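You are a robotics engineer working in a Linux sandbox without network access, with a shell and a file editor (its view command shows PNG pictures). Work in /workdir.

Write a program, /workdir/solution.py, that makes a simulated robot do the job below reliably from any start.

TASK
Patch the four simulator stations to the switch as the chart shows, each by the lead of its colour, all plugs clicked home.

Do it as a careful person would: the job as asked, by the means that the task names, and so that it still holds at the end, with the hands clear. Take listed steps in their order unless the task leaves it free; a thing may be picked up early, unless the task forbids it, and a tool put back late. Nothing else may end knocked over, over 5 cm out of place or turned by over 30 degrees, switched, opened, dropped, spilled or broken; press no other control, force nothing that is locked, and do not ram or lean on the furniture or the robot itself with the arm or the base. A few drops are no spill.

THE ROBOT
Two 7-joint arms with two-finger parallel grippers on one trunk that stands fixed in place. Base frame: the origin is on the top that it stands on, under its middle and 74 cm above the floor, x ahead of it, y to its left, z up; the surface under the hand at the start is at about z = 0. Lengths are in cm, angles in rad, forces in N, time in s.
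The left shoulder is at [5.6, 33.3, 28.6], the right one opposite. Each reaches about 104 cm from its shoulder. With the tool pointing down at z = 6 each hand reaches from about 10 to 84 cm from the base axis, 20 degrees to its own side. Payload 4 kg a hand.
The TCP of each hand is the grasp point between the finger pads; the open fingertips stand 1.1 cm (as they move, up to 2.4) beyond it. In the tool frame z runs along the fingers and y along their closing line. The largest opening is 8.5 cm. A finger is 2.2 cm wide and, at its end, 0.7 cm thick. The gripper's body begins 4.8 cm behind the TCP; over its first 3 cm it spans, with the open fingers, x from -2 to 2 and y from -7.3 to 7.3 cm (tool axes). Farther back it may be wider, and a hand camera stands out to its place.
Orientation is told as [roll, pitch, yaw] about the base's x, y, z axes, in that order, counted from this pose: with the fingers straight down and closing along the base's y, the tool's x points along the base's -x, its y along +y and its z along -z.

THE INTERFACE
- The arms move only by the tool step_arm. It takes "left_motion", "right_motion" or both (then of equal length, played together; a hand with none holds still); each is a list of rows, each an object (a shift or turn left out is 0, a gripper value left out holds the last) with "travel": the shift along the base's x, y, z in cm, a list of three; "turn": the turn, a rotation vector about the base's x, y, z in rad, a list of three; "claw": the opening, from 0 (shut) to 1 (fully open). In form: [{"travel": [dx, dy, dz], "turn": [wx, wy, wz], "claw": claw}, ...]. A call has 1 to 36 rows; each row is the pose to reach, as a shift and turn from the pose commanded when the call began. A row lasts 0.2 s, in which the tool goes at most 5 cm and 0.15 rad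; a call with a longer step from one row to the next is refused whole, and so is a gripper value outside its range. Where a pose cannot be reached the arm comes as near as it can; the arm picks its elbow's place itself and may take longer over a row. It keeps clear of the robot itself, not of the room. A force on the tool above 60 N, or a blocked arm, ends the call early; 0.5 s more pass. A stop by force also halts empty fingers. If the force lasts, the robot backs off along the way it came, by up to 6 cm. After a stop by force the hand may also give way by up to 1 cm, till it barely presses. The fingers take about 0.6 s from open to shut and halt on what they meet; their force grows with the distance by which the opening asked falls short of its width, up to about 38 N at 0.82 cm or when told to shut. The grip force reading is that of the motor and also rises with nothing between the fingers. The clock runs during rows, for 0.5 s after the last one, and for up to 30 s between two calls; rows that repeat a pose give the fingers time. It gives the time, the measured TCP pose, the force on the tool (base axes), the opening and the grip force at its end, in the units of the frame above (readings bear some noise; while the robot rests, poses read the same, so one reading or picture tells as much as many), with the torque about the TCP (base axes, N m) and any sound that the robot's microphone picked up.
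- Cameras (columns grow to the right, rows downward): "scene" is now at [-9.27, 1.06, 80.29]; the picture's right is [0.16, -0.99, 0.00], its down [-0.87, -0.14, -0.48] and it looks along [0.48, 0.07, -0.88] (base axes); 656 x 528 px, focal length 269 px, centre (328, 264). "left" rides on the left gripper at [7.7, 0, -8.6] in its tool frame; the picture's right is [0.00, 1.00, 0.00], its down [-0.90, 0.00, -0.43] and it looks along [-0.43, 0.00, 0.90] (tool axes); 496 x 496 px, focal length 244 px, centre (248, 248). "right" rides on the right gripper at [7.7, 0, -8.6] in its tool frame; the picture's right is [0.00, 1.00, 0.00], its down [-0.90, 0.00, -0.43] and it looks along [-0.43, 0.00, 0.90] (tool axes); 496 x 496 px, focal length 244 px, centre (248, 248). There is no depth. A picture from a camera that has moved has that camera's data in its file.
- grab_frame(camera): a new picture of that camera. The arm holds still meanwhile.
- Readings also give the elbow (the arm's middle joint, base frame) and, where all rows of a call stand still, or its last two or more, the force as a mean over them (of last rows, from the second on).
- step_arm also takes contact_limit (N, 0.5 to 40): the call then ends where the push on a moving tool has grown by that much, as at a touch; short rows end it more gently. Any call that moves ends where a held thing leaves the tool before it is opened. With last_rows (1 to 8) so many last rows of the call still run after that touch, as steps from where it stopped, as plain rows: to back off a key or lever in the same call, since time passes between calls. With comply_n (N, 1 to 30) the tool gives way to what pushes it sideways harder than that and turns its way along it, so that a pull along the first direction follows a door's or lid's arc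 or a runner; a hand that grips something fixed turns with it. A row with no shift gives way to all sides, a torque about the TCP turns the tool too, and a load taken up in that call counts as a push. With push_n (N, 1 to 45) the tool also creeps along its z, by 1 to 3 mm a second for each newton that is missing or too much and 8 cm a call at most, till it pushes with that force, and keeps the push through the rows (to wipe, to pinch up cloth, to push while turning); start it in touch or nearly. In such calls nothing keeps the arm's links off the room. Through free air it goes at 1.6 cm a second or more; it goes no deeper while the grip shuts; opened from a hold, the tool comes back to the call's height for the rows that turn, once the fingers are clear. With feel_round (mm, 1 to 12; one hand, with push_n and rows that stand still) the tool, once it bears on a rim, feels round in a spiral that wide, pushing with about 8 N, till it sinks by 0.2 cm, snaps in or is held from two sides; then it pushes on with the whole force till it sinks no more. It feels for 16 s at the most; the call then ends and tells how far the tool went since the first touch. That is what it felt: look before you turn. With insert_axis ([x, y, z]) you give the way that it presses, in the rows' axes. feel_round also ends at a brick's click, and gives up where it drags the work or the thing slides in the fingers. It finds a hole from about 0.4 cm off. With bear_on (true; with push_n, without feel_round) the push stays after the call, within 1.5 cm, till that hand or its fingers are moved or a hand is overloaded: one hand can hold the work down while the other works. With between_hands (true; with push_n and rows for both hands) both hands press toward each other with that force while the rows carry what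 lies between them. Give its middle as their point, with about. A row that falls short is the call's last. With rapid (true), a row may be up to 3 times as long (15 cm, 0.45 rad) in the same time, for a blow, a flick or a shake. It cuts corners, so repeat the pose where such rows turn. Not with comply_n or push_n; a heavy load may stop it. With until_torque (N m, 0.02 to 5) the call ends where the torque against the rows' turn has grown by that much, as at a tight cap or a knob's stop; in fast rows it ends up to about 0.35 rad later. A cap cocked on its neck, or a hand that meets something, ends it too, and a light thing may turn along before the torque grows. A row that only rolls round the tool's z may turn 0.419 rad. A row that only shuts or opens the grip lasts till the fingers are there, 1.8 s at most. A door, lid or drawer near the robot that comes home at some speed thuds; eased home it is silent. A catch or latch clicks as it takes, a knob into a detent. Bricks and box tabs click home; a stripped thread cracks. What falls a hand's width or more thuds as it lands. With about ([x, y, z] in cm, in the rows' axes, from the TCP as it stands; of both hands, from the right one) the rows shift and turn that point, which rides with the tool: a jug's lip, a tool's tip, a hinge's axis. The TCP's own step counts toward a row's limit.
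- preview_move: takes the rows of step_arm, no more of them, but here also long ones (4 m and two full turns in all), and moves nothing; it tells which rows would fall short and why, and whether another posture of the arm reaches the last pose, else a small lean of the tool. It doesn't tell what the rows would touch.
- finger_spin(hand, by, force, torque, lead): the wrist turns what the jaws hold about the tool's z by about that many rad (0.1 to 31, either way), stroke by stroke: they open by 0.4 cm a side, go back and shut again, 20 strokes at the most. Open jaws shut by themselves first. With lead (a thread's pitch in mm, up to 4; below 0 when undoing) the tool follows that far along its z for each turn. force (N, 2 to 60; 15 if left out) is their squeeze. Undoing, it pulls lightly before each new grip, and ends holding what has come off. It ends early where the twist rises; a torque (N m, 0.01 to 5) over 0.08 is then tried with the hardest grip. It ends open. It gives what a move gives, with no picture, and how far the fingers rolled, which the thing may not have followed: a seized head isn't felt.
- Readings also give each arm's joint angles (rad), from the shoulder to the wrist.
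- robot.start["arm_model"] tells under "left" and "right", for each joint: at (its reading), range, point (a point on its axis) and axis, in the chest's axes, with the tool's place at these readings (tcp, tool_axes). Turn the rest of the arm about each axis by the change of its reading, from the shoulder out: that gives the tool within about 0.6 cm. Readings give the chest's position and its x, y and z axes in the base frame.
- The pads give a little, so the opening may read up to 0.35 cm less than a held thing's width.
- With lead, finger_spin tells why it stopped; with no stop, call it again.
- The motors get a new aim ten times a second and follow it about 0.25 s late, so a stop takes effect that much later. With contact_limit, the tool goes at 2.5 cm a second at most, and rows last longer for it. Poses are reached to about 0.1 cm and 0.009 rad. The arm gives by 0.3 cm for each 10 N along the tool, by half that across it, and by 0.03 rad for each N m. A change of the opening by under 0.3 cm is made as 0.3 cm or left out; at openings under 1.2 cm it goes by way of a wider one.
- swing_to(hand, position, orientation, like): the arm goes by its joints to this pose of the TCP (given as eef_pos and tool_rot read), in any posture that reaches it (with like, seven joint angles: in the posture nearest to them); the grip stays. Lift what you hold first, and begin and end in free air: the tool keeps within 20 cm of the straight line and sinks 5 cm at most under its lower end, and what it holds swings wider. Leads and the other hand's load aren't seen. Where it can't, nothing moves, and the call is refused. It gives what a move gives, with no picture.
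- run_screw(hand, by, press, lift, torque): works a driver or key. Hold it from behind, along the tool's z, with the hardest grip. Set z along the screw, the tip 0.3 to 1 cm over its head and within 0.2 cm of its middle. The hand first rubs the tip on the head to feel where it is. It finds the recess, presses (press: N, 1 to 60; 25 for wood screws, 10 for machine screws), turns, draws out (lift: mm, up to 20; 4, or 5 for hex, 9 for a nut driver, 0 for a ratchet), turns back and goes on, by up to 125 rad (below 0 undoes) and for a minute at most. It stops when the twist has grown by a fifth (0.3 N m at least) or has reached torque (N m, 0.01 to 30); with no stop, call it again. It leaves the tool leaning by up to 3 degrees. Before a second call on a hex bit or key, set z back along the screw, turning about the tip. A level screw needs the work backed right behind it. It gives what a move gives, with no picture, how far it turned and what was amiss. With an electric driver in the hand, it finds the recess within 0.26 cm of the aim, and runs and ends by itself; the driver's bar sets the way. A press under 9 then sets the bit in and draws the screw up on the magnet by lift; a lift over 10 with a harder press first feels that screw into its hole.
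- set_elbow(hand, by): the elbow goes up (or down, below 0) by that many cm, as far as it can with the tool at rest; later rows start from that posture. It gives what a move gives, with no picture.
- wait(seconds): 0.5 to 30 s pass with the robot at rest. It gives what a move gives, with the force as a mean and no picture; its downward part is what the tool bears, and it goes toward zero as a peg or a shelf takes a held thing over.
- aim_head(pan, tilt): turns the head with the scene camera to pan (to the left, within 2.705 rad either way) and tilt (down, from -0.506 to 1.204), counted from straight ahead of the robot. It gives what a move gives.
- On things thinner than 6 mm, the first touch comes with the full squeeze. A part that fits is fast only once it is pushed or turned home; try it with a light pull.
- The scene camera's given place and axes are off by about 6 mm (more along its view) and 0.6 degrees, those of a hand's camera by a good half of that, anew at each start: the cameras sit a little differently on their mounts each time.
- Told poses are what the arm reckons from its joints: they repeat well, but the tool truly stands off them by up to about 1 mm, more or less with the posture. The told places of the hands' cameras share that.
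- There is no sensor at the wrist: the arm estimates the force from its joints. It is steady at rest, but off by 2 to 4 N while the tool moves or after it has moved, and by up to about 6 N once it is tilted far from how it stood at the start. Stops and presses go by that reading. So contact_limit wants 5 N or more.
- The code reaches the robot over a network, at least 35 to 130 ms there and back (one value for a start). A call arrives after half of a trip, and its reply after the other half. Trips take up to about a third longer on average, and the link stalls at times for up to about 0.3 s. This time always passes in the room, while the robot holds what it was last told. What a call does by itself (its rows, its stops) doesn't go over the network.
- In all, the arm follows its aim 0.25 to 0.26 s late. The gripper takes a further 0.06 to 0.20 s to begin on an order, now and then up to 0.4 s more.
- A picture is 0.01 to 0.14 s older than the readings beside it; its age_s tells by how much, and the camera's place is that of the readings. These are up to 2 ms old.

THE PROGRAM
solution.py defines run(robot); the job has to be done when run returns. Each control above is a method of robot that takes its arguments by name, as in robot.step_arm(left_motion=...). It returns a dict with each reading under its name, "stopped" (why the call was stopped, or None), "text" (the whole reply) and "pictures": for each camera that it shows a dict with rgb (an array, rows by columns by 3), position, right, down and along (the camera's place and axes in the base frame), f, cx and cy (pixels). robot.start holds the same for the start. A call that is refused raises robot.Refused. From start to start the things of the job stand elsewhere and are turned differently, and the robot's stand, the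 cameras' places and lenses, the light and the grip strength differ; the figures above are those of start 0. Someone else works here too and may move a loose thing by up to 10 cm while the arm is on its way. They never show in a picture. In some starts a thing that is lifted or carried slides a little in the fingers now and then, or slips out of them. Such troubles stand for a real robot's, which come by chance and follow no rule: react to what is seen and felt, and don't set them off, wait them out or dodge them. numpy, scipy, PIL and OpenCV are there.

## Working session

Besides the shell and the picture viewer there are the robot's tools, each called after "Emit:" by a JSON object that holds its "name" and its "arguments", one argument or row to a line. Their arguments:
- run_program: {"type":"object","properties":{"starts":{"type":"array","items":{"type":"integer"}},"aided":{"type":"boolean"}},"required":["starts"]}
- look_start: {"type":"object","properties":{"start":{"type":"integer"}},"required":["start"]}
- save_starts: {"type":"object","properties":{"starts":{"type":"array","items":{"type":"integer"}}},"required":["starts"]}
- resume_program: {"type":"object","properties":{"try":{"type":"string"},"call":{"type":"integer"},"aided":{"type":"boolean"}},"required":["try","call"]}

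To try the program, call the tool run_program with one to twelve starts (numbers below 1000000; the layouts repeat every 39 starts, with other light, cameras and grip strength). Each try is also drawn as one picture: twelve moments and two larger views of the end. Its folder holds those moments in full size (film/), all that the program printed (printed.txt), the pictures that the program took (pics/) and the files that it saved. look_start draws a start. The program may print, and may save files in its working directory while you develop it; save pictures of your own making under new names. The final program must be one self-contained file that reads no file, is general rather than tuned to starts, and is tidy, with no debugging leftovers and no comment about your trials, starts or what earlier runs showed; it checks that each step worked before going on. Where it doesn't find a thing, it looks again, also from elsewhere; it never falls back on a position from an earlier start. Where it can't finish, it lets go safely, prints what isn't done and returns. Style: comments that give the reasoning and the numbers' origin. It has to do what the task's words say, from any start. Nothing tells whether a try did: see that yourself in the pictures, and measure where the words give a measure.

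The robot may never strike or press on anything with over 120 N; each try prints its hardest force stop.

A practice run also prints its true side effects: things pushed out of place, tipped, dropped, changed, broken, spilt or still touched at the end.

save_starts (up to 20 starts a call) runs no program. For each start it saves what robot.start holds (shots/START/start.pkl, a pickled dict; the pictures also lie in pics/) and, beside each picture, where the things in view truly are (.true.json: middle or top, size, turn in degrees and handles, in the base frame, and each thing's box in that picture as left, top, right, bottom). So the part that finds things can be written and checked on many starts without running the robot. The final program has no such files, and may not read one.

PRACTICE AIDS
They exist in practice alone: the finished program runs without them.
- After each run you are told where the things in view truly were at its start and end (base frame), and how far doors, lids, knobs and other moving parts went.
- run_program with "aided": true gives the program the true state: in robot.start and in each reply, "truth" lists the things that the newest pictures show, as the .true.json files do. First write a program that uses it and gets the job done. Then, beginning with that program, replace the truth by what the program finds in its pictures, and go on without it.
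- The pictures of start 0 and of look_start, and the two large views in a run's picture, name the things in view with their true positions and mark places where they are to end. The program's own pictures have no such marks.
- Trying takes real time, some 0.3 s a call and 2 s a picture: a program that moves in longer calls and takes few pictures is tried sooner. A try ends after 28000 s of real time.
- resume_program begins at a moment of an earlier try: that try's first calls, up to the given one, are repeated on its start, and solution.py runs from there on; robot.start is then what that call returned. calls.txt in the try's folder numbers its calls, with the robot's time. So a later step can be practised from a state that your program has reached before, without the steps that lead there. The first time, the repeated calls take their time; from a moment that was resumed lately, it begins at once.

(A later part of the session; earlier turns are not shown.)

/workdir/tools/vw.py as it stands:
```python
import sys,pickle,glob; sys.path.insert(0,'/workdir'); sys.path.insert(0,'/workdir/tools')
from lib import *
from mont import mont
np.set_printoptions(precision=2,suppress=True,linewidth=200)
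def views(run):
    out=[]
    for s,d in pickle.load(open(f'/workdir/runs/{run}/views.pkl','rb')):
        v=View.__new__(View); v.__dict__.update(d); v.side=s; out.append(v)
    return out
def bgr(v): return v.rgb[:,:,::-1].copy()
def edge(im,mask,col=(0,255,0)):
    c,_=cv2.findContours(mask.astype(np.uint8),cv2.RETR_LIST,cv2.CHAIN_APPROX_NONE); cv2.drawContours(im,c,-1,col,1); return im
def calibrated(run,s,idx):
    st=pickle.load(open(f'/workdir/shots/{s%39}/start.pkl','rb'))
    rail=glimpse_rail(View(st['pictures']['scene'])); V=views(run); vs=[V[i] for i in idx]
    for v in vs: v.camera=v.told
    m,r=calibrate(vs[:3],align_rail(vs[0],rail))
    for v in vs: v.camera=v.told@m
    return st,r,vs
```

```bash
cd /workdir && sed -n 351,700p src/i_job.py
```

```text
        if not self.arm.feels_something([shifted(skimming, 0.6 * X)], 8):
            self.arm.move([shifted(skimming, 0.1 * Z)], contact_limit=SNAG_FORCE)

    def push_home(self, colour, route):
        """Feel for the port and push till the latch clicks."""
        arm, snaps = self.arm, self.arm.snaps
        self.check_hold(colour)
        arm.move([docking_way(route.goal @ np.linalg.inv(self.held), route.run_in)[1]], contact_limit=SNAG_FORCE)
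        if not self.finds_port(colour, route):
            self.sweep_port(route)
            if not self.finds_port(colour, route):
                raise Setback(f"the {colour} plug has missed its port")
        if arm.snaps > snaps:
            return
        arm.press_down()
        if arm.snaps == snaps and arm.is_held_sideways():
            self.push_from_behind(colour, route)
        if arm.snaps == snaps:
            raise Setback(f"the {colour} plug did not click home")

    def plug_in(self, colour, frame, route):
        arm, route = self.arm, self.onward_route(colour, frame, route)
        self.misses.append(route.goal)
        arm.move(lifting_way(arm.tool, frame, route.loop), contact_limit=SNAG_FORCE)
        self.check_hold(colour)
        front = docking_way(route.goal @ np.linalg.inv(self.held), route.run_in)[0]
        arm.move(carry(arm.tool, front, route.way), contact_limit=SNAG_FORCE)
        self.push_home(colour, route)
        self.filled[route.port], self.presses[route.port], self.held = colour, [], None
        del self.felt[colour], self.misses[-1]
        self.release(route.goal)

    def release(self, seat):
        """Take the fingers off a seated plug, and withdraw."""
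        self.arm.set_opening(GRIP_OPENING)
        self.back_away(self.arm, [-DRAW_BACK * self.arm.tool[:3, 2], DRAW_BACK * Z])
        self.withdraw(self.arm, upward=not leans_forward(seat))

    def let_go(self):
        """Take a held plug back the way it came, open, and withdraw."""
        arm, held, self.held = self.arm, self.held, None
        try:
            if held is not None and arm.opening > 0.9 and len(arm.trail) > 1:
                start, *rest = arm.trail
                way_back = [tool for tool in rest[::-1] if tool[2, 3] > start[2, 3] + 1.2]
                if not arm.feels_something(way_back + [shifted(start, 1.2 * Z)], SNAG_FORCE + 5):
                    arm.feels_something([start], 8)
        except Setback as setback:
            print(setback)
        try:
            arm.set_opening(GRIP_OPENING)
            if arm.tool[2, 3] < 5:
                self.back_away(arm, [3.5 * Z, -4 * arm.tool[:3, 2], 2 * Z])
            self.withdraw(arm)
        except Setback as setback:
            print(setback)

    # ---- freeing a plug that the fingers can't get at

    def cord_holds(self, colour, line, views):
        """(cm from the loose end, frame like a plug's) to take hold of a cord by; first those near that end and clear of cords."""
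        anchors = {name: self.anchor(name) for name in self.patches if name != colour}
        others = [cord_line(views, name, seat_poses(self.arm.rail, port, True)[0], self.is_open)
                  for name, port in anchors.items() if port is not None]
        holds = []
        for i in range(2, len(line) - 2):
            middle, along = line[i - 1:i + 2].mean(0), unit(line[i + 2] - line[i - 2])
            if abs(along[2]) < 0.7:
                top, near = unit(Z - along[2] * along), np.vstack([*others, line[:max(i - 4, 0)], line[i + 5:], 99 * Z])
                crowded = np.linalg.norm(near[:, None] - middle - np.arange(5)[:, None] * Z, axis=2).min() < 2.2
                tried = sum(np.linalg.norm(middle - place) < 3 for place in self.pulled_at)
                # Deep between the pads, or by the fingertips where the cord lies on a box.
                holds += [(i + 15 * (crowded + tried) - 2 * depth, i, plug_pose(middle - depth * top, nose, top))
                          for nose in (along, -along) for depth in (1.8, -0.2)[:1 + (middle[2] > BOX_TOP)]]
        return [hold[1:] for hold in sorted(holds, key=lambda hold: hold[0])]

    def pull_goals(self, colour, line, rest, hold, views):
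        """Places to draw a cord to, the best first: so far off its line that its end comes out 10 cm before the ports."""
        goals, place = self.open_bench(), hold[:3, 3] * [1, 1, 0]
        usable = goals[:, 0] < self.rail[0, 3] - 10
        if self.anchor(colour) is not None:
            usable &= np.linalg.norm(goals - port_points(self.rail)[self.anchor(colour)], axis=1) < TETHER
        goals = goals[usable]
        needed = 5 + 0.3 * rest + 0.7 * max(line[0, 0] - self.rail[0, 3] + 10, 0)
        away = np.linalg.norm(goals[:, None, :2] - line[:, :2], axis=2).min(1)
        ways = place + (goals - place)[:, None] * np.linspace(0.1, 1.1, 40)[:, None]
        crossed = other_leads_at(views, colour, ways)[0]
        for point in line[rest + 6:]:
            crossed |= np.linalg.norm(ways - point, axis=2) < 1
        return goals[np.argsort(np.abs(away - needed) + 0.4 * np.linalg.norm(goals - place, axis=1) + 6 * crossed.any(1))][:5]

    def pull_cord(self, colour, plugs):
        """Draw the lead's loose end into the open: its cord runs through the fingers as they slide over the bench."""
        anchor, self.attempts = self.anchor(colour), self.attempts[1 - PATIENCE:]
        if not plugs and anchor is None:
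            raise Setback(f"the {colour} lead was not found")
        start = plugs[len(self.pulled_at) % len(plugs)] if plugs else seat_poses(self.arm.rail, anchor, True)[0]
        middle = (start[:3, 3] + self.last_seen[colour]) / 2 + 2 * Z
        views = [view for aside in (-7, 7) for view in self.views_round(middle + aside * Y)]
        views += self.look_across(self.arm, middle - 2 * X, X)
        line = cord_line(views, colour, start, self.is_open)[::1 if plugs else -1]
        pulls = ((arm, hold, self.planner(arm, colour).pull(hold, lean, goals))
                 for rest, hold in self.cord_holds(colour, line, views)
                 for goals in [self.pull_goals(colour, line, rest, hold, views)]
                 for arm, lean in product(self.able_arms(), CARRYING_LEANS[:3]))
        arm, hold, pull = next((option for option in pulls if option[2]), (None, None, None))
        if pull is None:
            raise Setback(f"neither arm can take the {colour} plug or its cord")
        self.arm, (posture, (above, grasp, *way)) = arm, pull
        self.pulled_at.append(hold[:3, 3])
        self.park(self.other(arm))
        self.travel(arm, posture, above)
        arm.feels_something([grasp], 10)
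        arm.set_opening(0.0)
        if arm.opening < CORD_RADIUS:
            raise Setback(f"the fingers missed the {colour} cord")
        arm.set_opening(1.0)            # too narrow for a boot
        arm.feels_something(way, TUG_FORCE)
        self.last_seen[colour] = (arm.tool[:3, 3] + line[0]) / 2 * [1, 1, 0]
        self.let_go()

    # ---- checking the plugged plugs

    def offsets_in(self, view, ports):
        """{port: its plug's offset from the seat, or None if the port is empty}, for the ports that a view shows."""
        offsets = {}
        for port in ports:
            seat = seat_poses(self.arm.rail, port, True)[0]
            fit = fit_plug([view], self.filled[port], shifted(seat, UNLATCHED / 2 * Z), FROM_FRONT)
            if fit:
                offset = (fit.pose - seat)[:3, 3]
                offsets[port] = offset if fit.unfilled < 0.4 and offset[2] < NOSE_LENGTH - 0.3 else None
        # The camera's error is the same for all of them, and most are home.
        level = np.median([0, *(offset[2] for offset in offsets.values() if offset is not None)])
        return {port: None if offset is None else offset - level * Z for port, offset in offsets.items()}

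    def sight_ports(self, ports):
        """What offsets_in gives for two views of neighbouring ports, as low as the arms can get them; the lower first."""
        middle, views, sightings = port_points(self.rail)[ports].mean(0) + Z, [], []
        for low, arm in product((True, False), self.able_arms()):
            while len(views) < 2:
                new = self.look_level(arm, middle, views) if low else self.look_across(arm, middle, X)
                if not new:
                    break
                self.arm, views = arm, views + new
                sightings.append((unit(new[0].camera[:3, 3] - middle)[2],
                                  self.offsets_in(new[0], [port for port in ports if port in self.filled])))
        return [offsets for _, offsets in sorted(sightings, key=lambda sighting: sighting[0])]

    def reopen(self, port):
        colour = self.filled.pop(port)
        self.last_seen[colour] = port_points(self.rail)[port] * [1, 1, 0] - 8 * X
        print(f"the {colour} plug has come out of its port")

    def inspect(self):
        """A tug on a cord can draw its plug up without a sound: all filled ports are looked at."""
        for arm in self.arms:
            arm.heard_pop = False
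        groups = [list(range(SWITCH_PORTS)), list(range(SWITCH_PORTS, len(PORT_OFFSETS)))]
        for ports in sorted(groups, key=lambda ports: abs(port_points(self.rail)[ports, 1].mean() - self.arm.tool[1, 3])):
            filled = [port for port in ports if port in self.filled]
            sightings = self.sight_ports(ports) if filled else []
            for port in filled:
                shown = [sighting[port] for sighting in sightings if port in sighting]
                offsets = [offset for offset in shown if offset is not None]
                offset = offsets[0] if offsets else 1.2 * RAISED * Z                # a hidden plug is pressed to be sure
                unlatched, presses = offset[2] > LATCH_PLAY, len(self.presses[port])
                if (shown and not offsets) or (unlatched and (len(offsets) < len(shown) or presses > 2)):
                    self.reopen(port)
                elif unlatched or (offset[2] > RAISED and presses < 2):
                    self.raised[port] = offset

    def press_again(self, port, offset):
        """Take a raised plug by its boot and press it home; each time with another lean."""
        colour, unlatched, tried = self.filled[port], offset[2] > LATCH_PLAY, self.presses[port]
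        options = [(route.cost + 0.3 * rank + 2.5 * (arm is not self.arm) + 5 * (lean in tried), arm, route)
                   for arm in self.able_arms() for rank, lean in enumerate(PLUGGING_LEANS)
                   for route in [self.planner(arm, colour).to_seated(port, offset + 0.15 * Z, lean)]
                   if route and (unlatched or not route.awkward)]
        _, arm, route = min(options, key=lambda option: option[0], default=(None, None, None))
        tried.append(route and route.lean)
        if route is None:
            raise Setback(f"neither arm can get at the raised {colour} plug")
        self.arm, (_, _, grasp, back) = arm, docking_way(route.frame @ grip_pose(route.lean), 0)
        self.park(self.other(arm))
        self.travel(arm, route.posture, back)
        if unlatched and port >= SWITCH_PORTS:      # the plug leans the way its cord pulls; the stations leave room for that
            arm.set_opening(GRIP_OPENING + 2.5 * abs(offset[1]))
        arm.feels_something([grasp], TUG_FORCE)
        if not arm.is_at(grasp, 0.8, 0.1):
            arm.feels_something([back], TUG_FORCE)
            raise Setback(f"the fingers met something before the raised {colour} plug")
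        arm.set_opening(0.0)
        if arm.opening > 1.0:
            arm.feels_something([shifted(arm.tool, -offset[1] * Y)], SNAG_FORCE)
            arm.press_down(40 if unlatched else 20)
        self.release(route.goal)

    # ---- the whole job

    def choose(self, colour, plugs, views):
        """The best Choice: straight to a port, or by way of another spot; or None."""
        anchor, snags = self.anchor(colour), self.snags[colour]
        loops = freeing_loops(self.rail, anchor) if snags and anchor is not None else []
        detour = DETOUR_COST * (1 + 0.5 * self.moves[colour])
        for loop in (loops if snags % 2 else loops[::-1]) + [()]:
            choice = self.way_to_port(colour, plugs, loop)
            if choice is None or choice.cost > detour + 5:
                other = self.way_to_spot(colour, plugs, views, loop)
                if other and (choice is None or other.cost + detour < choice.cost):
                    return other
            if choice:
                return choice
        return None

    def advance(self, colour):
        """One step nearer: a plug goes into a port, or to a better place, or the other arm takes over."""
        plugs, views = self.look_for(colour)
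        hopeful = [plug for plug in plugs
                   if sum(np.linalg.norm(attempt.place - plug[:3, 3]) < 3 for attempt in self.attempts) < PATIENCE]
        choice = self.choose(colour, plugs, views) if hopeful else None
        if choice is None:
            self.pull_cord(colour, plugs)
            return
        _, arm, plug, route = choice
        # The arm that grips should have seen the plug itself, as its own errors then cancel; it gets one chance.
        self.handed_over, self.arm = arm is not self.arm and not self.handed_over, arm
        if self.handed_over:
            return
        self.attempts.append(Attempt(arm, route.lean, plug[:3, 3]))
        frame = self.grip(colour, plug, route, views)
        try:
            if route.port is None:
                self.lay_down(colour, frame, route)
                self.moves[colour] += 1
            else:
                self.plug_in(colour, frame, route)
                self.attempts, self.moves[colour] = [], 0
        except Touch:                   # a caught cord stays caught, whatever the grip
            self.attempts.append(self.attempts[-1])
            self.snags[colour] += 1
            raise
        self.snags[colour] = 0

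    def arrange(self, patches, views):
        """The order of the leads.

        A lead that lies on another goes before it, or it would be dragged along.  Each lead
        should keep one port outside the filled ones (see port_costs).  For the rest, the leads
        nearest the boxes go first, before other leads' arches hang over them.
        """
        grid = plane_grid(self.rail, (-30, -4), (-50, 45), 10, CORD_RADIUS)
        for colour in patches:
            seen = sum(view.sample(grid, view.colours[colour]) > COLOURED for view in views) + 1e-6
            self.last_seen[colour] = np.average(grid.reshape(-1, 3), 0, seen.ravel())
        on_top = lying_on(views, grid)

        def cost(order):
            buried = sum(on_top[later, earlier] > on_top[earlier, later] + 1 for earlier, later in combinations(order, 2))
            enclosed = sum(all(lies_between(port, [other for earlier in order[:i] for other in patches[earlier]])
                               for port in patches[colour]) for i, colour in enumerate(order))
            return buried, enclosed, sum(i * self.last_seen[colour][0] for i, colour in enumerate(order))

        return {colour: patches[colour] for colour in min(permutations(patches), key=cost)}

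    def measure(self):
        """Each arm measures the ports while they are still open; the first that can also reads the chart."""
        self.find_rail()
        for arm in self.arms:
            arm.set_opening(GRIP_OPENING)
        middle, views, patches = port_points(self.rail).mean(0), [], None
        for arm in sorted(self.arms, key=lambda arm: np.linalg.norm(arm.linkage.points[1] - middle)):
            try:
                own_views, self.arm = self.survey(arm), arm
                views += own_views
                patches = patches or self.study_chart(arm, own_views)
            except Setback as setback:
                print(setback)
        if not patches:
            raise Setback("the chart has not been read")
        for y in (-20, 18):
            views += self.views_round(placed(self.rail, [-11, y, 0]))
        self.patches = self.arrange(patches, views)

    def patch_all(self):
        self.measure()
        steps = Counter()
        for _ in range(80):
            # A lead that gives trouble waits while the others have their turn.
            colour = min(filter(self.open_ports, self.patches), key=lambda name: steps[name] // 16, default=None)
            try:
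                if self.raised:
                    self.inspected = False
                    self.press_again(*self.raised.popitem())
                elif any(arm.heard_pop for arm in self.arms) or (colour is None and not self.inspected):
                    self.inspect()
                    self.inspected = True
                elif colour is None:
                    return
                else:
                    steps[colour], self.inspected = steps[colour] + 1, False
                    self.advance(colour)
            except Setback as setback:
                print(setback)
                self.let_go()

    def stand_clear(self):
        for arm in (self.arm, self.other(self.arm)):
            try:
                self.park(arm)
            except Setback as setback:
                print(setback)


def run(robot):
    patcher = Patcher(robot)
    try:
        patcher.patch_all()
    except Setback as setback:
        print(f"Not done: no lead is patched, as {setback}.")
    if patcher.rail is not None:
        patcher.stand_clear()
    for colour in patcher.patches:
        if patcher.open_ports(colour):
            print(f"Not done: {len(patcher.open_ports(colour))} of the {colour} lead's plugs are not in their ports.")
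    if patcher.filled and (patcher.raised or not patcher.inspected):
        print("Not done: the plugs in the ports have not all been seen to be home.")
```

```bash
cd /workdir && cut -c1-260 runs/046_start103/log.txt
```

```text
 389.8 #9 v3 look_for yellow left ['[29.82  2.1   0.86] nose[-0.51  0.85 -0.1 ] roll-0'] T[] (1.1s)
 389.8 #9 v3 LOOP [[30.0, -27.0, 15.0], [44.0, -27.0, 15.0], [44.0, -27.0, 36.0], [30.0, -2.0, 44.0]]
 389.8 #9 v3 way_to_port right plug[30.  2.] port 0 lean 30 roll -0.00 cost 11.0 [-1. -0.] way[1.03 0.   0.  ] (1.7s)
 420.1 #20 v6 look_for yellow right ['[29.84  1.99  1.02] nose[-0.51  0.85 -0.12] roll-0'] T[] (1.6s)
 420.1 #20 v6 LOOP [[30.0, -27.0, 15.0], [44.0, -27.0, 15.0], [44.0, -27.0, 36.0], [30.0, -2.0, 44.0]]
 420.1 #20 v6 way_to_port right plug[30.  2.] port 0 lean 30 roll -0.00 cost 6.5 [-1. -0.] way[1.03 0.   0.  ] (1.5s)
 434.6 #25 v7 look_again [29.79  2.    1.08] nose[-0.53  0.84 -0.09] roll-0 mis 0.14/0.04 (0.5s)
 438.3 #27 v8 look_again [29.76  2.    1.1 ] nose[-0.53  0.84 -0.09] roll-0 mis 0.17/0.06 (0.6s)
 441.6 #29 v8 grip w 1.31 tip[ 0.22 -0.    0.58] lean30.1 (1.1s)
 441.6 #29 v8 SETBACK in onward_route : as it is held, the yellow plug can't reach a port  mis 0.17/0.06
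 456.5 #33 v8 withdraw to [15.64  6.59 16.62] (0.0s)
 469.4 #40 v11 look_for yellow right ['[29.86  2.03  1.03] nose[-0.52  0.85 -0.12] roll90'] T[] (1.3s)
 469.4 #40 v11 LOOP [[30.0, -27.0, 15.0], [44.0, -27.0, 15.0], [44.0, -27.0, 36.0], [30.0, -2.0, 44.0]]
 469.4 #40 v11 way_to_port right plug[30.  2.] port 0 lean 46 roll -0.00 cost 22.3 [ 0. -1.] way[2.59 0.7  0.  ] (1.6s)
 469.4 #40 v11 LOOP [[30.0, -27.0, 15.0], [44.0, -27.0, 15.0], [44.0, -27.0, 36.0], [30.0, -2.0, 44.0]]
 469.4 #40 v11 way_to_spot right plug[30.  2.] port None lean 80 roll -0.00 cost 11.0 [30.22 10.28  0.65] nose[-0.71  0.71  0.  ] roll0 way[0.24 0.   0.  ] (2.0s)
 481.5 #44 v12 look_again [29.86  2.05  0.99] nose[-0.53  0.84 -0.12] roll90 mis 0.11/0.05 (0.5s)
 485.1 #46 v13 look_again [29.84  2.06  0.94] nose[-0.54  0.83 -0.13] roll90 mis 0.11/0.06 (0.5s)
 488.3 #48 v13 grip w 1.31 tip[ 0.02 -0.   -0.16] lean79.9 (1.0s)
 548.7 #51 v13     step_arm {'contact_limit': 8} stopped in row 5 (right hand): the force on the tool changed by as much as was asked; the commanded pose now lies on the row's line, as far along as the tool got [] ['F[0.3 0.8 2.3] at[30.5  10.04  3.14] w1.28']
 559.9 #55 v13 withdraw to [23.9   9.98 16.62] (0.0s)
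 559.9 #55 v13 lay_down laid (0.1s)
 562.4 #56 v13     swing_to {'hand': 'right'} None ['heard: thud'] []
 567.6 #61 v16 look_for yellow right ['[23.38  6.76  1.08] nose[ 0.06  0.99 -0.13] roll42'] T[] (0.9s)
 567.6 #61 v16 way_to_port right plug[23.  7.] port 0 lean 38 roll 0.40 cost 13.7 [-1. -0.] way[ 1.86  0.   17.64] (4.2s)
 579.7 #66 v17 look_again [23.38  6.76  1.08] nose[ 0.06  0.99 -0.13] roll42 mis 0.23/0.07 (0.4s)
 583.2 #68 v18 look_again [23.34  6.82  1.21] nose[ 0.05  0.99 -0.11] roll37 mis 0.24/0.08 (0.6s)
 586.7 #70 v18 grip w 1.47 tip[ 0.17 -0.    0.6 ] lean38.0 (1.0s)
 586.7 #70 v18 SETBACK in onward_route : the fingers closed to 1.47 cm, not squarely on the yellow boot  mis 0.24/0.08
 596.0 #74 v18 withdraw to [21.56  5.26 16.74] (0.0s)
 605.4 #80 v21 look_for yellow right ['[23.27  6.77  1.08] nose[ 0.04  1.   -0.06] roll42'] T[] (1.0s)
 605.4 #80 v21 way_to_port left plug[23.  7.] port 0 lean 70 roll 0.41 cost 19.6 [-0.  1.] way[ 0.13  0.   17.71] (4.1s)
 605.4 #80 v21 way_to_spot right plug[23.  7.] port None lean 62 roll 0.41 cost 7.0 [16.21 13.73  0.65] nose[-0.38  0.92  0.  ] roll0 way[0.55 0.   0.  ] (2.1s)
 634.0 #91 v24 look_for yellow left ['[23.18  6.83  1.09] nose[ 0.02  1.   -0.02] roll41'] T[] (1.0s)
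 634.0 #91 v24 way_to_port left plug[23.  7.] port 0 lean 70 roll 0.41 cost 16.9 [-0.  1.] way[ 0.1  0.  17.6] (3.9s)
 650.0 #95 v25 look_again [23.21  6.87  1.04] nose[ 0.03  1.   -0.05] roll41 mis 0.28/0.11 (0.6s)
 653.8 #97 v26 look_again [23.22  6.89  1.02] nose[ 0.04  1.   -0.06] roll39 mis 0.27/0.12 (0.8s)
 657.4 #99 v26 grip w 1.47 tip[-0.04 -0.    0.04] lean70.1 (1.5s)
 657.4 #99 v26 SETBACK in onward_route : the fingers closed to 1.47 cm, not squarely on the yellow boot  mis 0.27/0.12
 668.5 #103 v26 withdraw to [17.45  6.1  16.7 ] (0.0s)
 685.0 #110 v29 look_for yellow left ['[23.24  6.82  1.01] nose[-0.03  1.    0.03] roll40'] T[] (1.0s)
 685.0 #110 v29 way_to_port left plug[23.  7.] port 0 lean -62 roll 0.41 cost 21.8 [-0.  1.] way[ 0.07  0.   10.59] (4.4s)
 685.0 #110 v29 way_to_spot left plug[23.  7.] port None lean 80 roll 0.41 cost 9.6 [16.21 13.73  0.65] nose[-0.38  0.92  0.  ] roll0 way[0.39 0.   0.  ] (2.5s)
 701.1 #114 v30 look_again [23.23  6.83  1.03] nose[-0.02  1.    0.03] roll40 mis 0.23/0.11 (0.5s)
 704.8 #116 v31 look_again [23.24  6.83  1.03] nose[-0.02  1.    0.04] roll41 mis 0.23/0.12 (0.6s)
 707.0 #118 v31 CAP
 707.0 #118 v31 END filled [2, 5, 6] setbacks 3
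```

View /workdir/runs/046_start103/film.png

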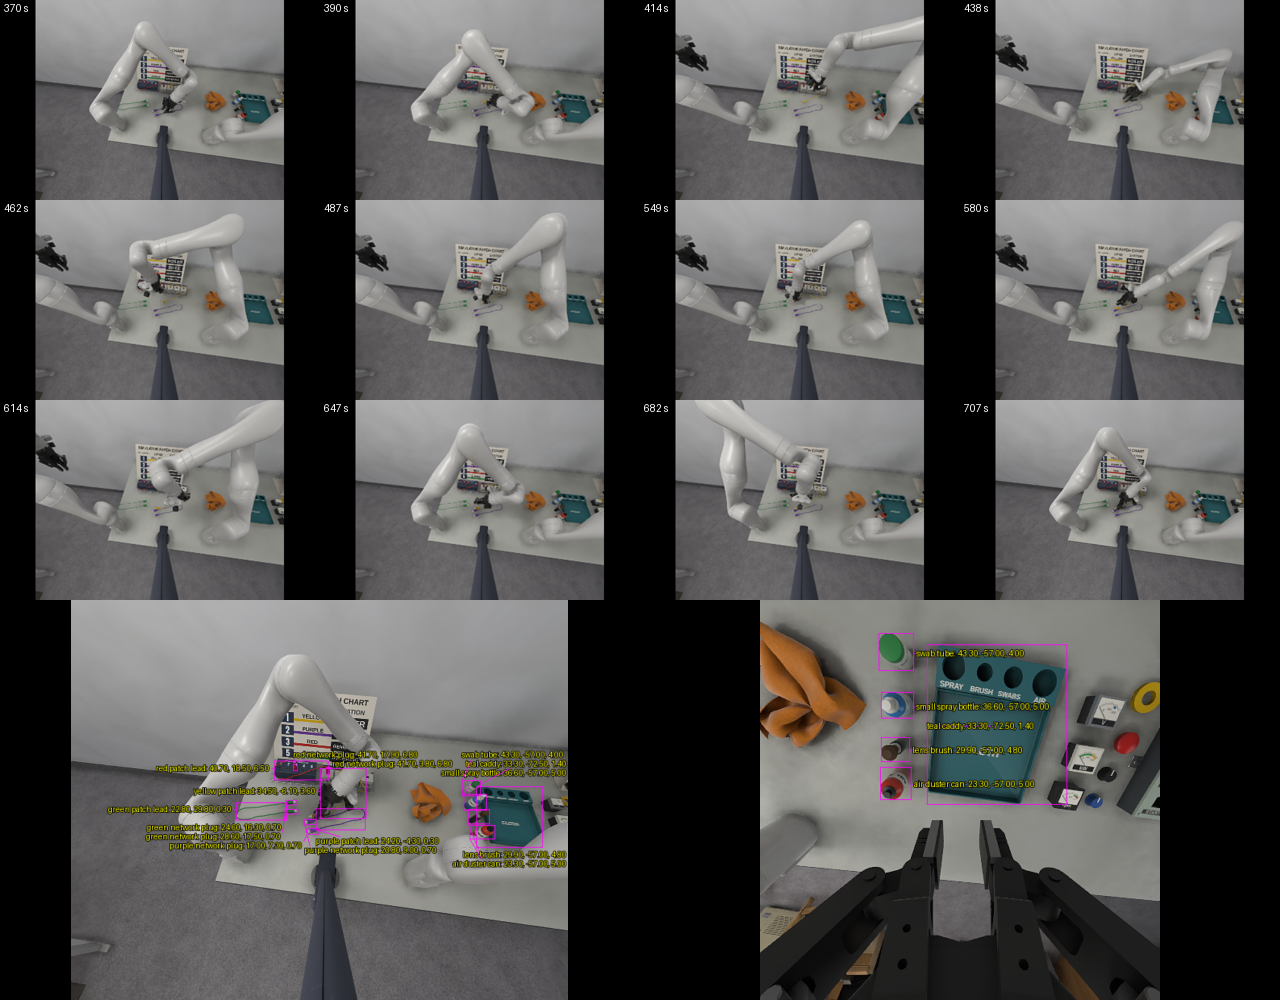

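```bash
cd /workdir && echo "   0.0 #0 v0 survey left [41.72 11.03  0.  ]" >> runs/046_start103/log.txt; cd tools && python sv.py '046_start103:8,13,14,15,17,27' 3 1 && cat sv.py | head -30
```

```text
# sv.py RUN 'idx list (1-based as in the log: vN = picture N)' cols scale [crop x0,y0,x1,y1]
from vw import *
ims=[]
cols=int(sys.argv[2]); k=float(sys.argv[3]); crop=eval(sys.argv[4]) if len(sys.argv)>4 else (0,0,496,496)
for item in sys.argv[1].split(';'):
    run,idx=item.split(':'); V=views(run)
    for i in eval('['+idx+']'):
        im=bgr(V[i-1 if i>0 else i])[crop[1]:crop[3],crop[0]:crop[2]]
        im=cv2.resize(im,None,fx=k,fy=k,interpolation=cv2.INTER_AREA if k<1 else cv2.INTER_CUBIC); cv2.putText(im,f'{run[9:]}:{i}',(3,14),0,.5,(0,0,255),2); ims.append(im)
mont(ims,cols,'/workdir/v/a.png')
```

View /workdir/v/a.png

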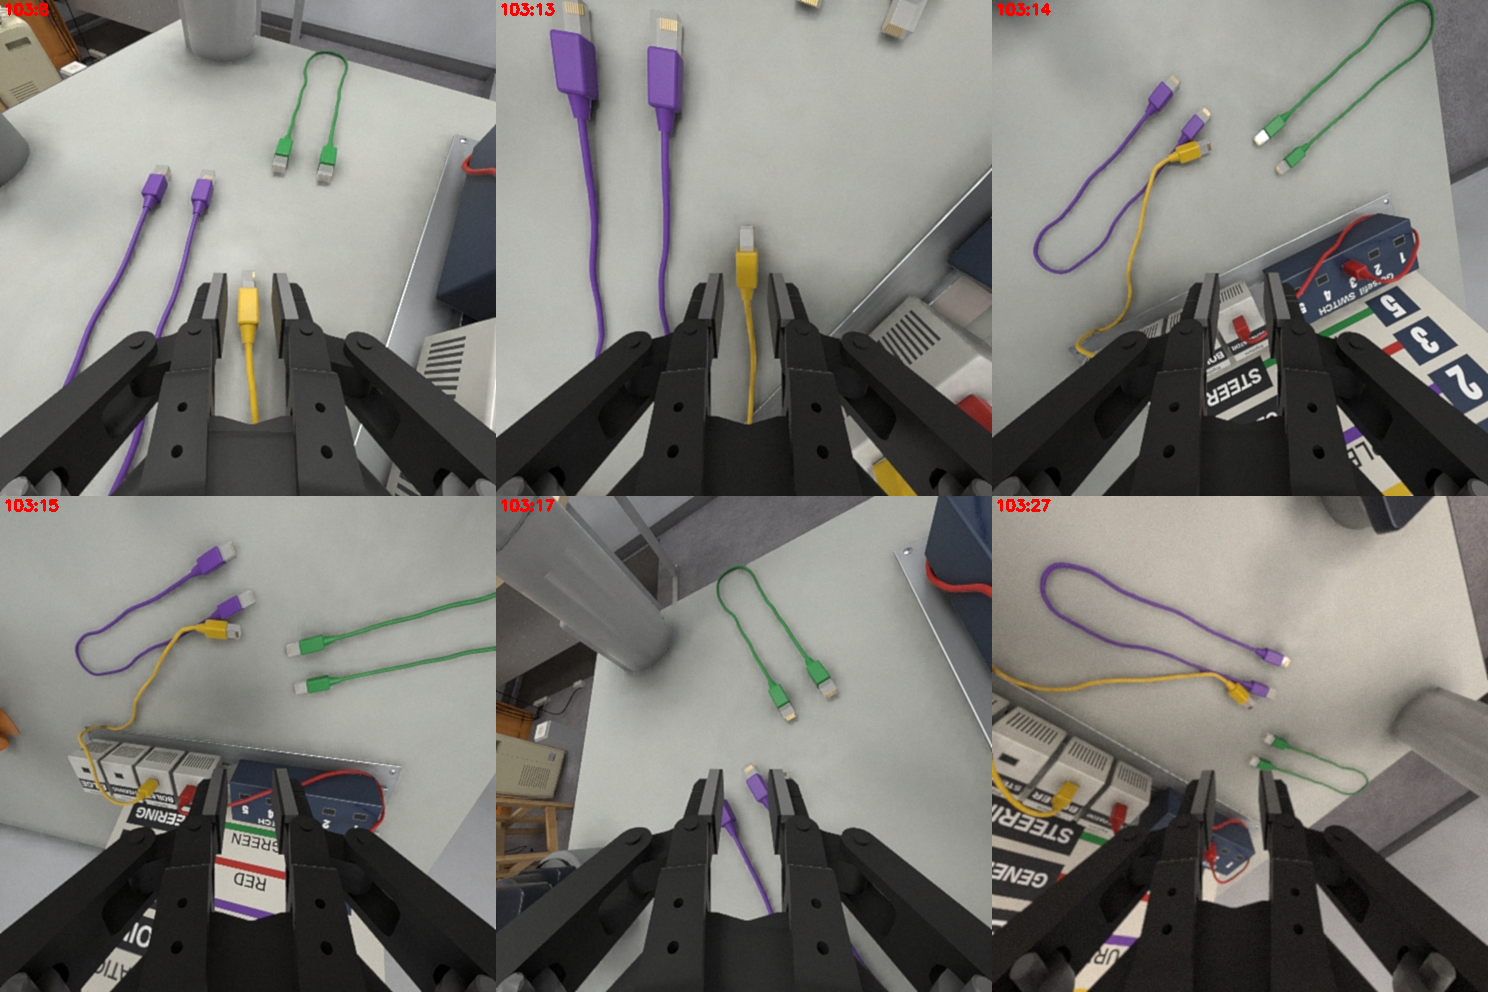

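```bash
cd /workdir && for f in runs/0[34]*/log.txt; do grep -h -A6 -E "grip w 1\.(4[4-9]|5[0-9])" $f | grep -E "grip w|SETBACK|DONE|laid|SEAT est" | cut -c1-150 | sed "s|^|$(basename $(dirname $f)) |"; done | head -120
```

```text
033_start1  551.1 #264 v58 grip w 1.44 tip[-0.03 -0.    0.38] lean54.1 (1.9s)
033_start1  551.1 #264 v58 SETBACK in onward_route : as it is held, the purple plug can't reach a port  mis 0.12/0.05
033_start1  629.0 #296 v66 grip w 1.57 tip[ 0.16 -0.    0.85] lean37.8 (1.1s)
033_start1  653.7 #304 v68     SEAT est [-0.08 -0.    0.62]
033_start16  604.1 #303 v69 grip w 1.48 tip[ 0.13 -0.    0.66] lean29.8 (0.9s)
033_start16  606.9 #306 v69 SETBACK in plug_in : the left arm was stopped in row 2 (left hand): the force on the tool changed by as much as was asked; the command
033_start16  883.9 #453 v111 grip w 1.44 tip[-0.14 -0.    0.15] lean70.3 (3.1s)
033_start16  903.4 #460 v113     SEAT est [-0.06 -0.09  0.61]
033_start17  178.7 #88 v24 grip w 1.52 tip[-0.11 -0.    0.37] lean69.7 (1.4s)
033_start17  179.8 #89 v24 SETBACK in onward_route : the fingers closed to 1.49 cm, not squarely on the green boot  mis 0.17/0.11
033_start17  660.4 #313 v65 grip w 1.45 tip[ 0.01 -0.   -0.03] lean79.8 (1.1s)
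033_start17  682.1 #319 v65 lay_down laid (0.1s)
033_start19  306.9 #147 v39 grip w 1.52 tip[-0.    0.    0.32] lean61.9 (2.2s)
033_start19  308.1 #148 v39 SETBACK in onward_route : the fingers closed to 1.47 cm, not squarely on the red boot  mis 0.29/0.10
033_start19  689.0 #360 v70 grip w 1.44 tip[-0.01 -0.    0.16] lean62.0 (0.6s)
033_start19  690.3 #362 v70 SETBACK in plug_in : the right arm was stopped in row 2 (right hand): the force on the tool changed by as much as was asked; the comma
033_start19  799.1 #413 v80 grip w 1.52 tip[-0.01  0.    0.4 ] lean53.8 (0.8s)
033_start19  800.5 #414 v80 SETBACK in onward_route : the right arm was stopped in row 3 (right hand): the force on the tool changed by as much as was asked; the 
033_start19 1526.1 #756 v160 grip w 1.44 tip[ 0.03 -0.    0.38] lean54.1 (1.3s)
033_start19 1542.0 #763 v162     SEAT est [-0.2   0.04  0.55]
033_start2 1685.4 #805 v175 grip w 1.52 tip[ 0.24 -0.    0.73] lean30.0 (1.1s)
033_start2 1711.2 #813 v177     SEAT est [-0.24  0.    0.69]
033_start20  476.9 #224 v55 grip w 1.45 tip[-0.   -0.   -0.13] lean80.0 (0.6s)
033_start20  497.1 #230 v55 lay_down laid (0.1s)
033_start20  527.0 #244 v60 grip w 1.45 tip[ 0.08 -0.    0.42] lean45.6 (1.1s)
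033_start20  555.6 #251 v62     SEAT est [-0.92 -0.04  0.75]
033_start20  633.0 #311 v67 grip w 1.45 tip[-0.01 -0.    0.53] lean45.7 (0.8s)
033_start20  652.0 #318 v69     SEAT est [-0.06 -0.1   0.44]
033_start20 2120.5 #956 v223 grip w 1.47 tip[-0.01 -0.   -0.02] lean79.6 (1.5s)
033_start20 2148.5 #963 v223 lay_down laid (0.2s)
033_start20 2176.3 #978 v228 grip w 1.45 tip[ 0.   -0.    0.38] lean46.2 (1.0s)
033_start20 2204.0 #985 v230     SEAT est [-0.56 -0.04  0.9 ]
033_start31  126.2 #56 v18 grip w 1.45 tip[ 0.29 -0.    0.89] lean29.4 (1.2s)
033_start31  143.7 #63 v20     SEAT est [0.01 0.13 0.38]
033_start31 1219.2 #545 v148 grip w 1.51 tip[-0.02  0.    0.5 ] lean54.0 (1.2s)
033_start31 1220.5 #546 v148 SETBACK in onward_route : the fingers closed to 1.48 cm, not squarely on the green boot  mis 0.24/0.15
033_start31 1265.5 #571 v156 SETBACK in pull_cord : neither arm can take the green plug or its cord  mis 0.16/0.11
033_start31 1745.0 #827 v241 grip w 1.51 tip[ 0.33 -0.    0.88] lean29.8 (1.0s)
033_start31 1778.1 #836 v243     SEAT est [0.4  0.12 0.77]
033_start36  132.4 #64 v23 grip w 1.44 tip[ 0.3  -0.    0.69] lean29.9 (1.1s)
033_start36  161.6 #71 v25     SEAT est [-0.22 -0.21  1.02]
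033_start36  244.0 #103 v31 grip w 1.51 tip[ 0.33 -0.    0.69] lean30.2 (0.7s)
033_start36  245.2 #104 v31 SETBACK in onward_route : the fingers closed to 1.49 cm, not squarely on the red boot  mis 0.18/0.10
033_start36  283.6 #123 v36 grip w 1.49 tip[ 0.4  -0.    0.76] lean23.8 (0.9s)
033_start36  284.9 #124 v36 SETBACK in onward_route : the fingers closed to 1.49 cm, not squarely on the red boot  mis 0.17/0.07
033_start36  319.5 #143 v41 grip w 1.44 tip[ 0.15 -0.    0.61] lean38.0 (1.5s)
033_start36  337.3 #150 v43     SEAT est [-0.1  -0.03  0.57]
033_start36  603.0 #249 v63 grip w 1.49 tip[ 0.39 -0.    0.76] lean24.2 (1.4s)
033_start36  604.2 #250 v63 SETBACK in onward_route : as it is held, the red plug can't reach a port  mis 0.36/0.07
033_start36  817.7 #344 v82 grip w 1.44 tip[ 0.34 -0.    0.78] lean23.7 (1.3s)
033_start36  842.4 #351 v84     SEAT est [-0.33 -0.07  0.47]
033_start36 1541.3 #633 v148 grip w 1.44 tip[-0.03 -0.    0.15] lean62.2 (1.0s)
033_start36 1561.3 #639 v148 lay_down laid (0.1s)
033_start36 1596.0 #655 v153 grip w 1.44 tip[ 0.1  -0.    0.54] lean38.0 (1.3s)
033_start36 1596.0 #655 v153 SETBACK in onward_route : as it is held, the red plug can't reach a port  mis 0.10/0.04
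033_start36 1635.8 #674 v158 grip w 1.44 tip[ 0.03 -0.    0.44] lean45.7 (1.3s)
033_start36 1652.8 #681 v160     SEAT est [-0.12  0.02  0.6 ]
033_start8  225.4 #105 v29 grip w 1.44 tip[ 0.01 -0.    0.49] lean46.3 (0.6s)
033_start8  225.4 #105 v29 SETBACK in onward_route : as it is held, the red plug can't reach a port  mis 0.12/0.06
033_start8  320.0 #143 v39 grip w 1.44 tip[ 0.   -0.    0.42] lean46.2 (1.0s)
033_start8  347.7 #150 v41     SEAT est [-0.03  0.02  0.36]
033_start8 1576.2 #684 v170 grip w 1.44 tip[ 0.41 -0.    0.85] lean23.8 (1.1s)
033_start8 1585.3 #688 v171 SETBACK in plug_in : the right arm was stopped in row 6 (right hand): the force on the tool changed by as much as was asked; the comm
033_start8 1892.4 #828 v208 grip w 1.44 tip[ 0.08 -0.    0.52] lean46.2 (1.6s)
033_start8 1916.3 #836 v210     SEAT est [0.08 0.07 0.44]
033_start9   93.1 #49 v17 grip w 1.48 tip[ 0.06 -0.    0.09] lean69.9 (1.3s)
033_start9   94.2 #50 v17 SETBACK in onward_route : the fingers closed to 1.48 cm, not squarely on the red boot  mis 0.09/0.05
033_start9  138.2 #71 v22 grip w 1.48 tip[-0.09 -0.   -0.1 ] lean80.3 (1.5s)
033_start9  157.0 #76 v22 lay_down laid (0.1s)
033_start9  914.4 #383 v82 grip w 1.44 tip[ 0.04 -0.    0.39] lean46.0 (1.2s)
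033_start9  914.4 #383 v82 SETBACK in onward_route : as it is held, the yellow plug can't reach a port  mis 0.09/0.04
034_start19  284.5 #135 v38 grip w 1.44 tip[ 0.26 -0.    0.76] lean30.0 (1.2s)
034_start19  306.4 #142 v40     SEAT est [0.44 0.76 0.98]
035_start11  609.9 #262 v69 grip w 1.44 tip[ 0.36 -0.    0.78] lean23.9 (1.0s)
035_start11  646.6 #269 v71     SEAT est [-0.03  0.14  0.78]
035_start11 1344.3 #563 v140 grip w 1.44 tip[-0.1  -0.    0.36] lean62.3 (1.5s)
035_start11 1364.1 #569 v140 lay_down laid (0.1s)
035_start11 1397.0 #585 v145 grip w 1.44 tip[ 0.26 -0.    0.8 ] lean29.9 (1.7s)
035_start11 1411.1 #589 v146 SETBACK in plug_in : the right arm was stopped in row 15 (right hand): the held thing left the tool; the commanded pose is now the me
035_start11 1584.9 #669 v168 grip w 1.44 tip[ 0.2  -0.    0.62] lean38.1 (0.5s)
035_start11 1591.6 #673 v169 SETBACK in plug_in : the right arm was stopped in row 11 (right hand): the held thing left the tool; the commanded pose is now the me
035_start11 1625.3 #690 v174 grip w 1.48 tip[0.01 0.   0.42] lean54.0 (1.3s)
035_start11 1626.5 #691 v174 SETBACK in onward_route : the fingers closed to 1.48 cm, not squarely on the purple boot  mis 0.26/0.13
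035_start12  294.2 #130 v39 grip w 1.45 tip[ 0.06 -0.    0.55] lean38.2 (2.0s)
035_start12  328.8 #137 v41     SEAT est [0.01 0.03 0.41]
035_start14  101.4 #51 v17 grip w 1.44 tip[-0.06 -0.    0.09] lean70.0 (1.3s)
035_start14  101.4 #51 v17 SETBACK in onward_route : as it is held, the red plug can't reach a port  mis 0.12/0.06
035_start14  170.4 #82 v25 grip w 1.55 tip[ 0.41 -0.    1.03] lean23.7 (0.9s)
035_start14  188.0 #90 v27     SEAT est [-0.15  0.    0.7 ]
035_start14  485.7 #203 v51 grip w 1.44 tip[-0.01 -0.   -0.12] lean99.9 (1.4s)
035_start14  489.7 #204 v51 SETBACK in lay_down : the left arm was stopped in row 5 (left hand): the force on the tool changed by as much as was asked; the comman
035_start14  860.4 #350 v86 grip w 1.44 tip[-0.06 -0.    0.29] lean61.8 (1.2s)
035_start14  875.3 #357 v88     SEAT est [-0.1   0.11  0.51]
035_start14 1991.2 #833 v194 grip w 1.44 tip[-0.03 -0.    0.41] lean54.0 (1.7s)
035_start14 2006.8 #840 v196     SEAT est [-0.06 -0.04  0.55]
035_start15  262.6 #133 v35 grip w 1.51 tip[ 0.05 -0.    0.62] lean46.0 (1.9s)
035_start15  263.8 #134 v35 SETBACK in onward_route : the fingers closed to 1.51 cm, not squarely on the yellow boot  mis 0.14/0.05
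035_start15  359.2 #174 v45 grip w 1.48 tip[-0.05 -0.   -0.12] lean80.4 (1.2s)
035_start15  379.6 #180 v45 lay_down laid (0.1s)
035_start15  418.9 #195 v50 grip w 1.45 tip[ 0.19 -0.    0.49] lean38.2 (1.4s)
035_start15  447.8 #202 v52     SEAT est [-0.19  0.03  0.44]
035_start15 1643.6 #822 v261 grip w 1.45 tip[0.01 0.   0.22] lean62.3 (1.1s)
035_start15 1666.5 #830 v263     SEAT est [-0.3   0.12  0.93]
035_start15 2292.0 #1088 v326 grip w 1.45 tip[ 0.   -0.    0.62] lean45.9 (1.1s)
035_start15 2293.4 #1090 v326 SETBACK in plug_in : the left arm was stopped in row 2 (left hand): the held thing left the tool; the commanded pose is now the meas
035_start19  287.1 #143 v40 grip w 1.47 tip[ 0.39 -0.    0.75] lean23.6 (1.1s)
035_start19  287.1 #143 v40 SETBACK in onward_route : the fingers closed to 1.47 cm, not squarely on the red boot  mis 0.33/0.07
035_start19  328.9 #160 v44 grip w 1.44 tip[ 0.01 -0.    0.05] lean80.2 (1.7s)
035_start19  348.8 #166 v44 lay_down laid (0.1s)
035_start19 1216.2 #554 v132 grip w 1.44 tip[-0.02 -0.    0.29] lean61.8 (1.1s)
035_start19 1231.6 #561 v134     SEAT est [-0.28  0.04  0.59]
035_start21  328.4 #173 v39 grip w 1.44 tip[ 0.04 -0.    0.53] lean45.8 (2.2s)
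035_start21  352.0 #180 v41     SEAT est [0.5  0.22 0.51]
035_start22  158.6 #76 v25 grip w 1.45 tip[-0.04 -0.   -0.11] lean80.0 (1.3s)
035_start22  176.0 #81 v25 lay_down laid (0.1s)
035_start22  214.9 #105 v34 grip w 1.51 tip[-0.05 -0.    0.4 ] lean62.3 (1.0s)
035_start22  216.1 #106 v34 SETBACK in onward_route : the fingers closed to 1.48 cm, not squarely on the red boot  mis 0.30/0.11
035_start22  337.1 #171 v55 grip w 1.45 tip[-0.09 -0.    0.42] lean53.8 (0.7s)
035_start22  337.1 #171 v55 SETBACK in onward_route : as it is held, the red plug can't reach a port  mis 0.29/0.08
035_start22  911.5 #424 v115 grip w 1.45 tip[-0.03 -0.    0.46] lean45.9 (2.1s)
```

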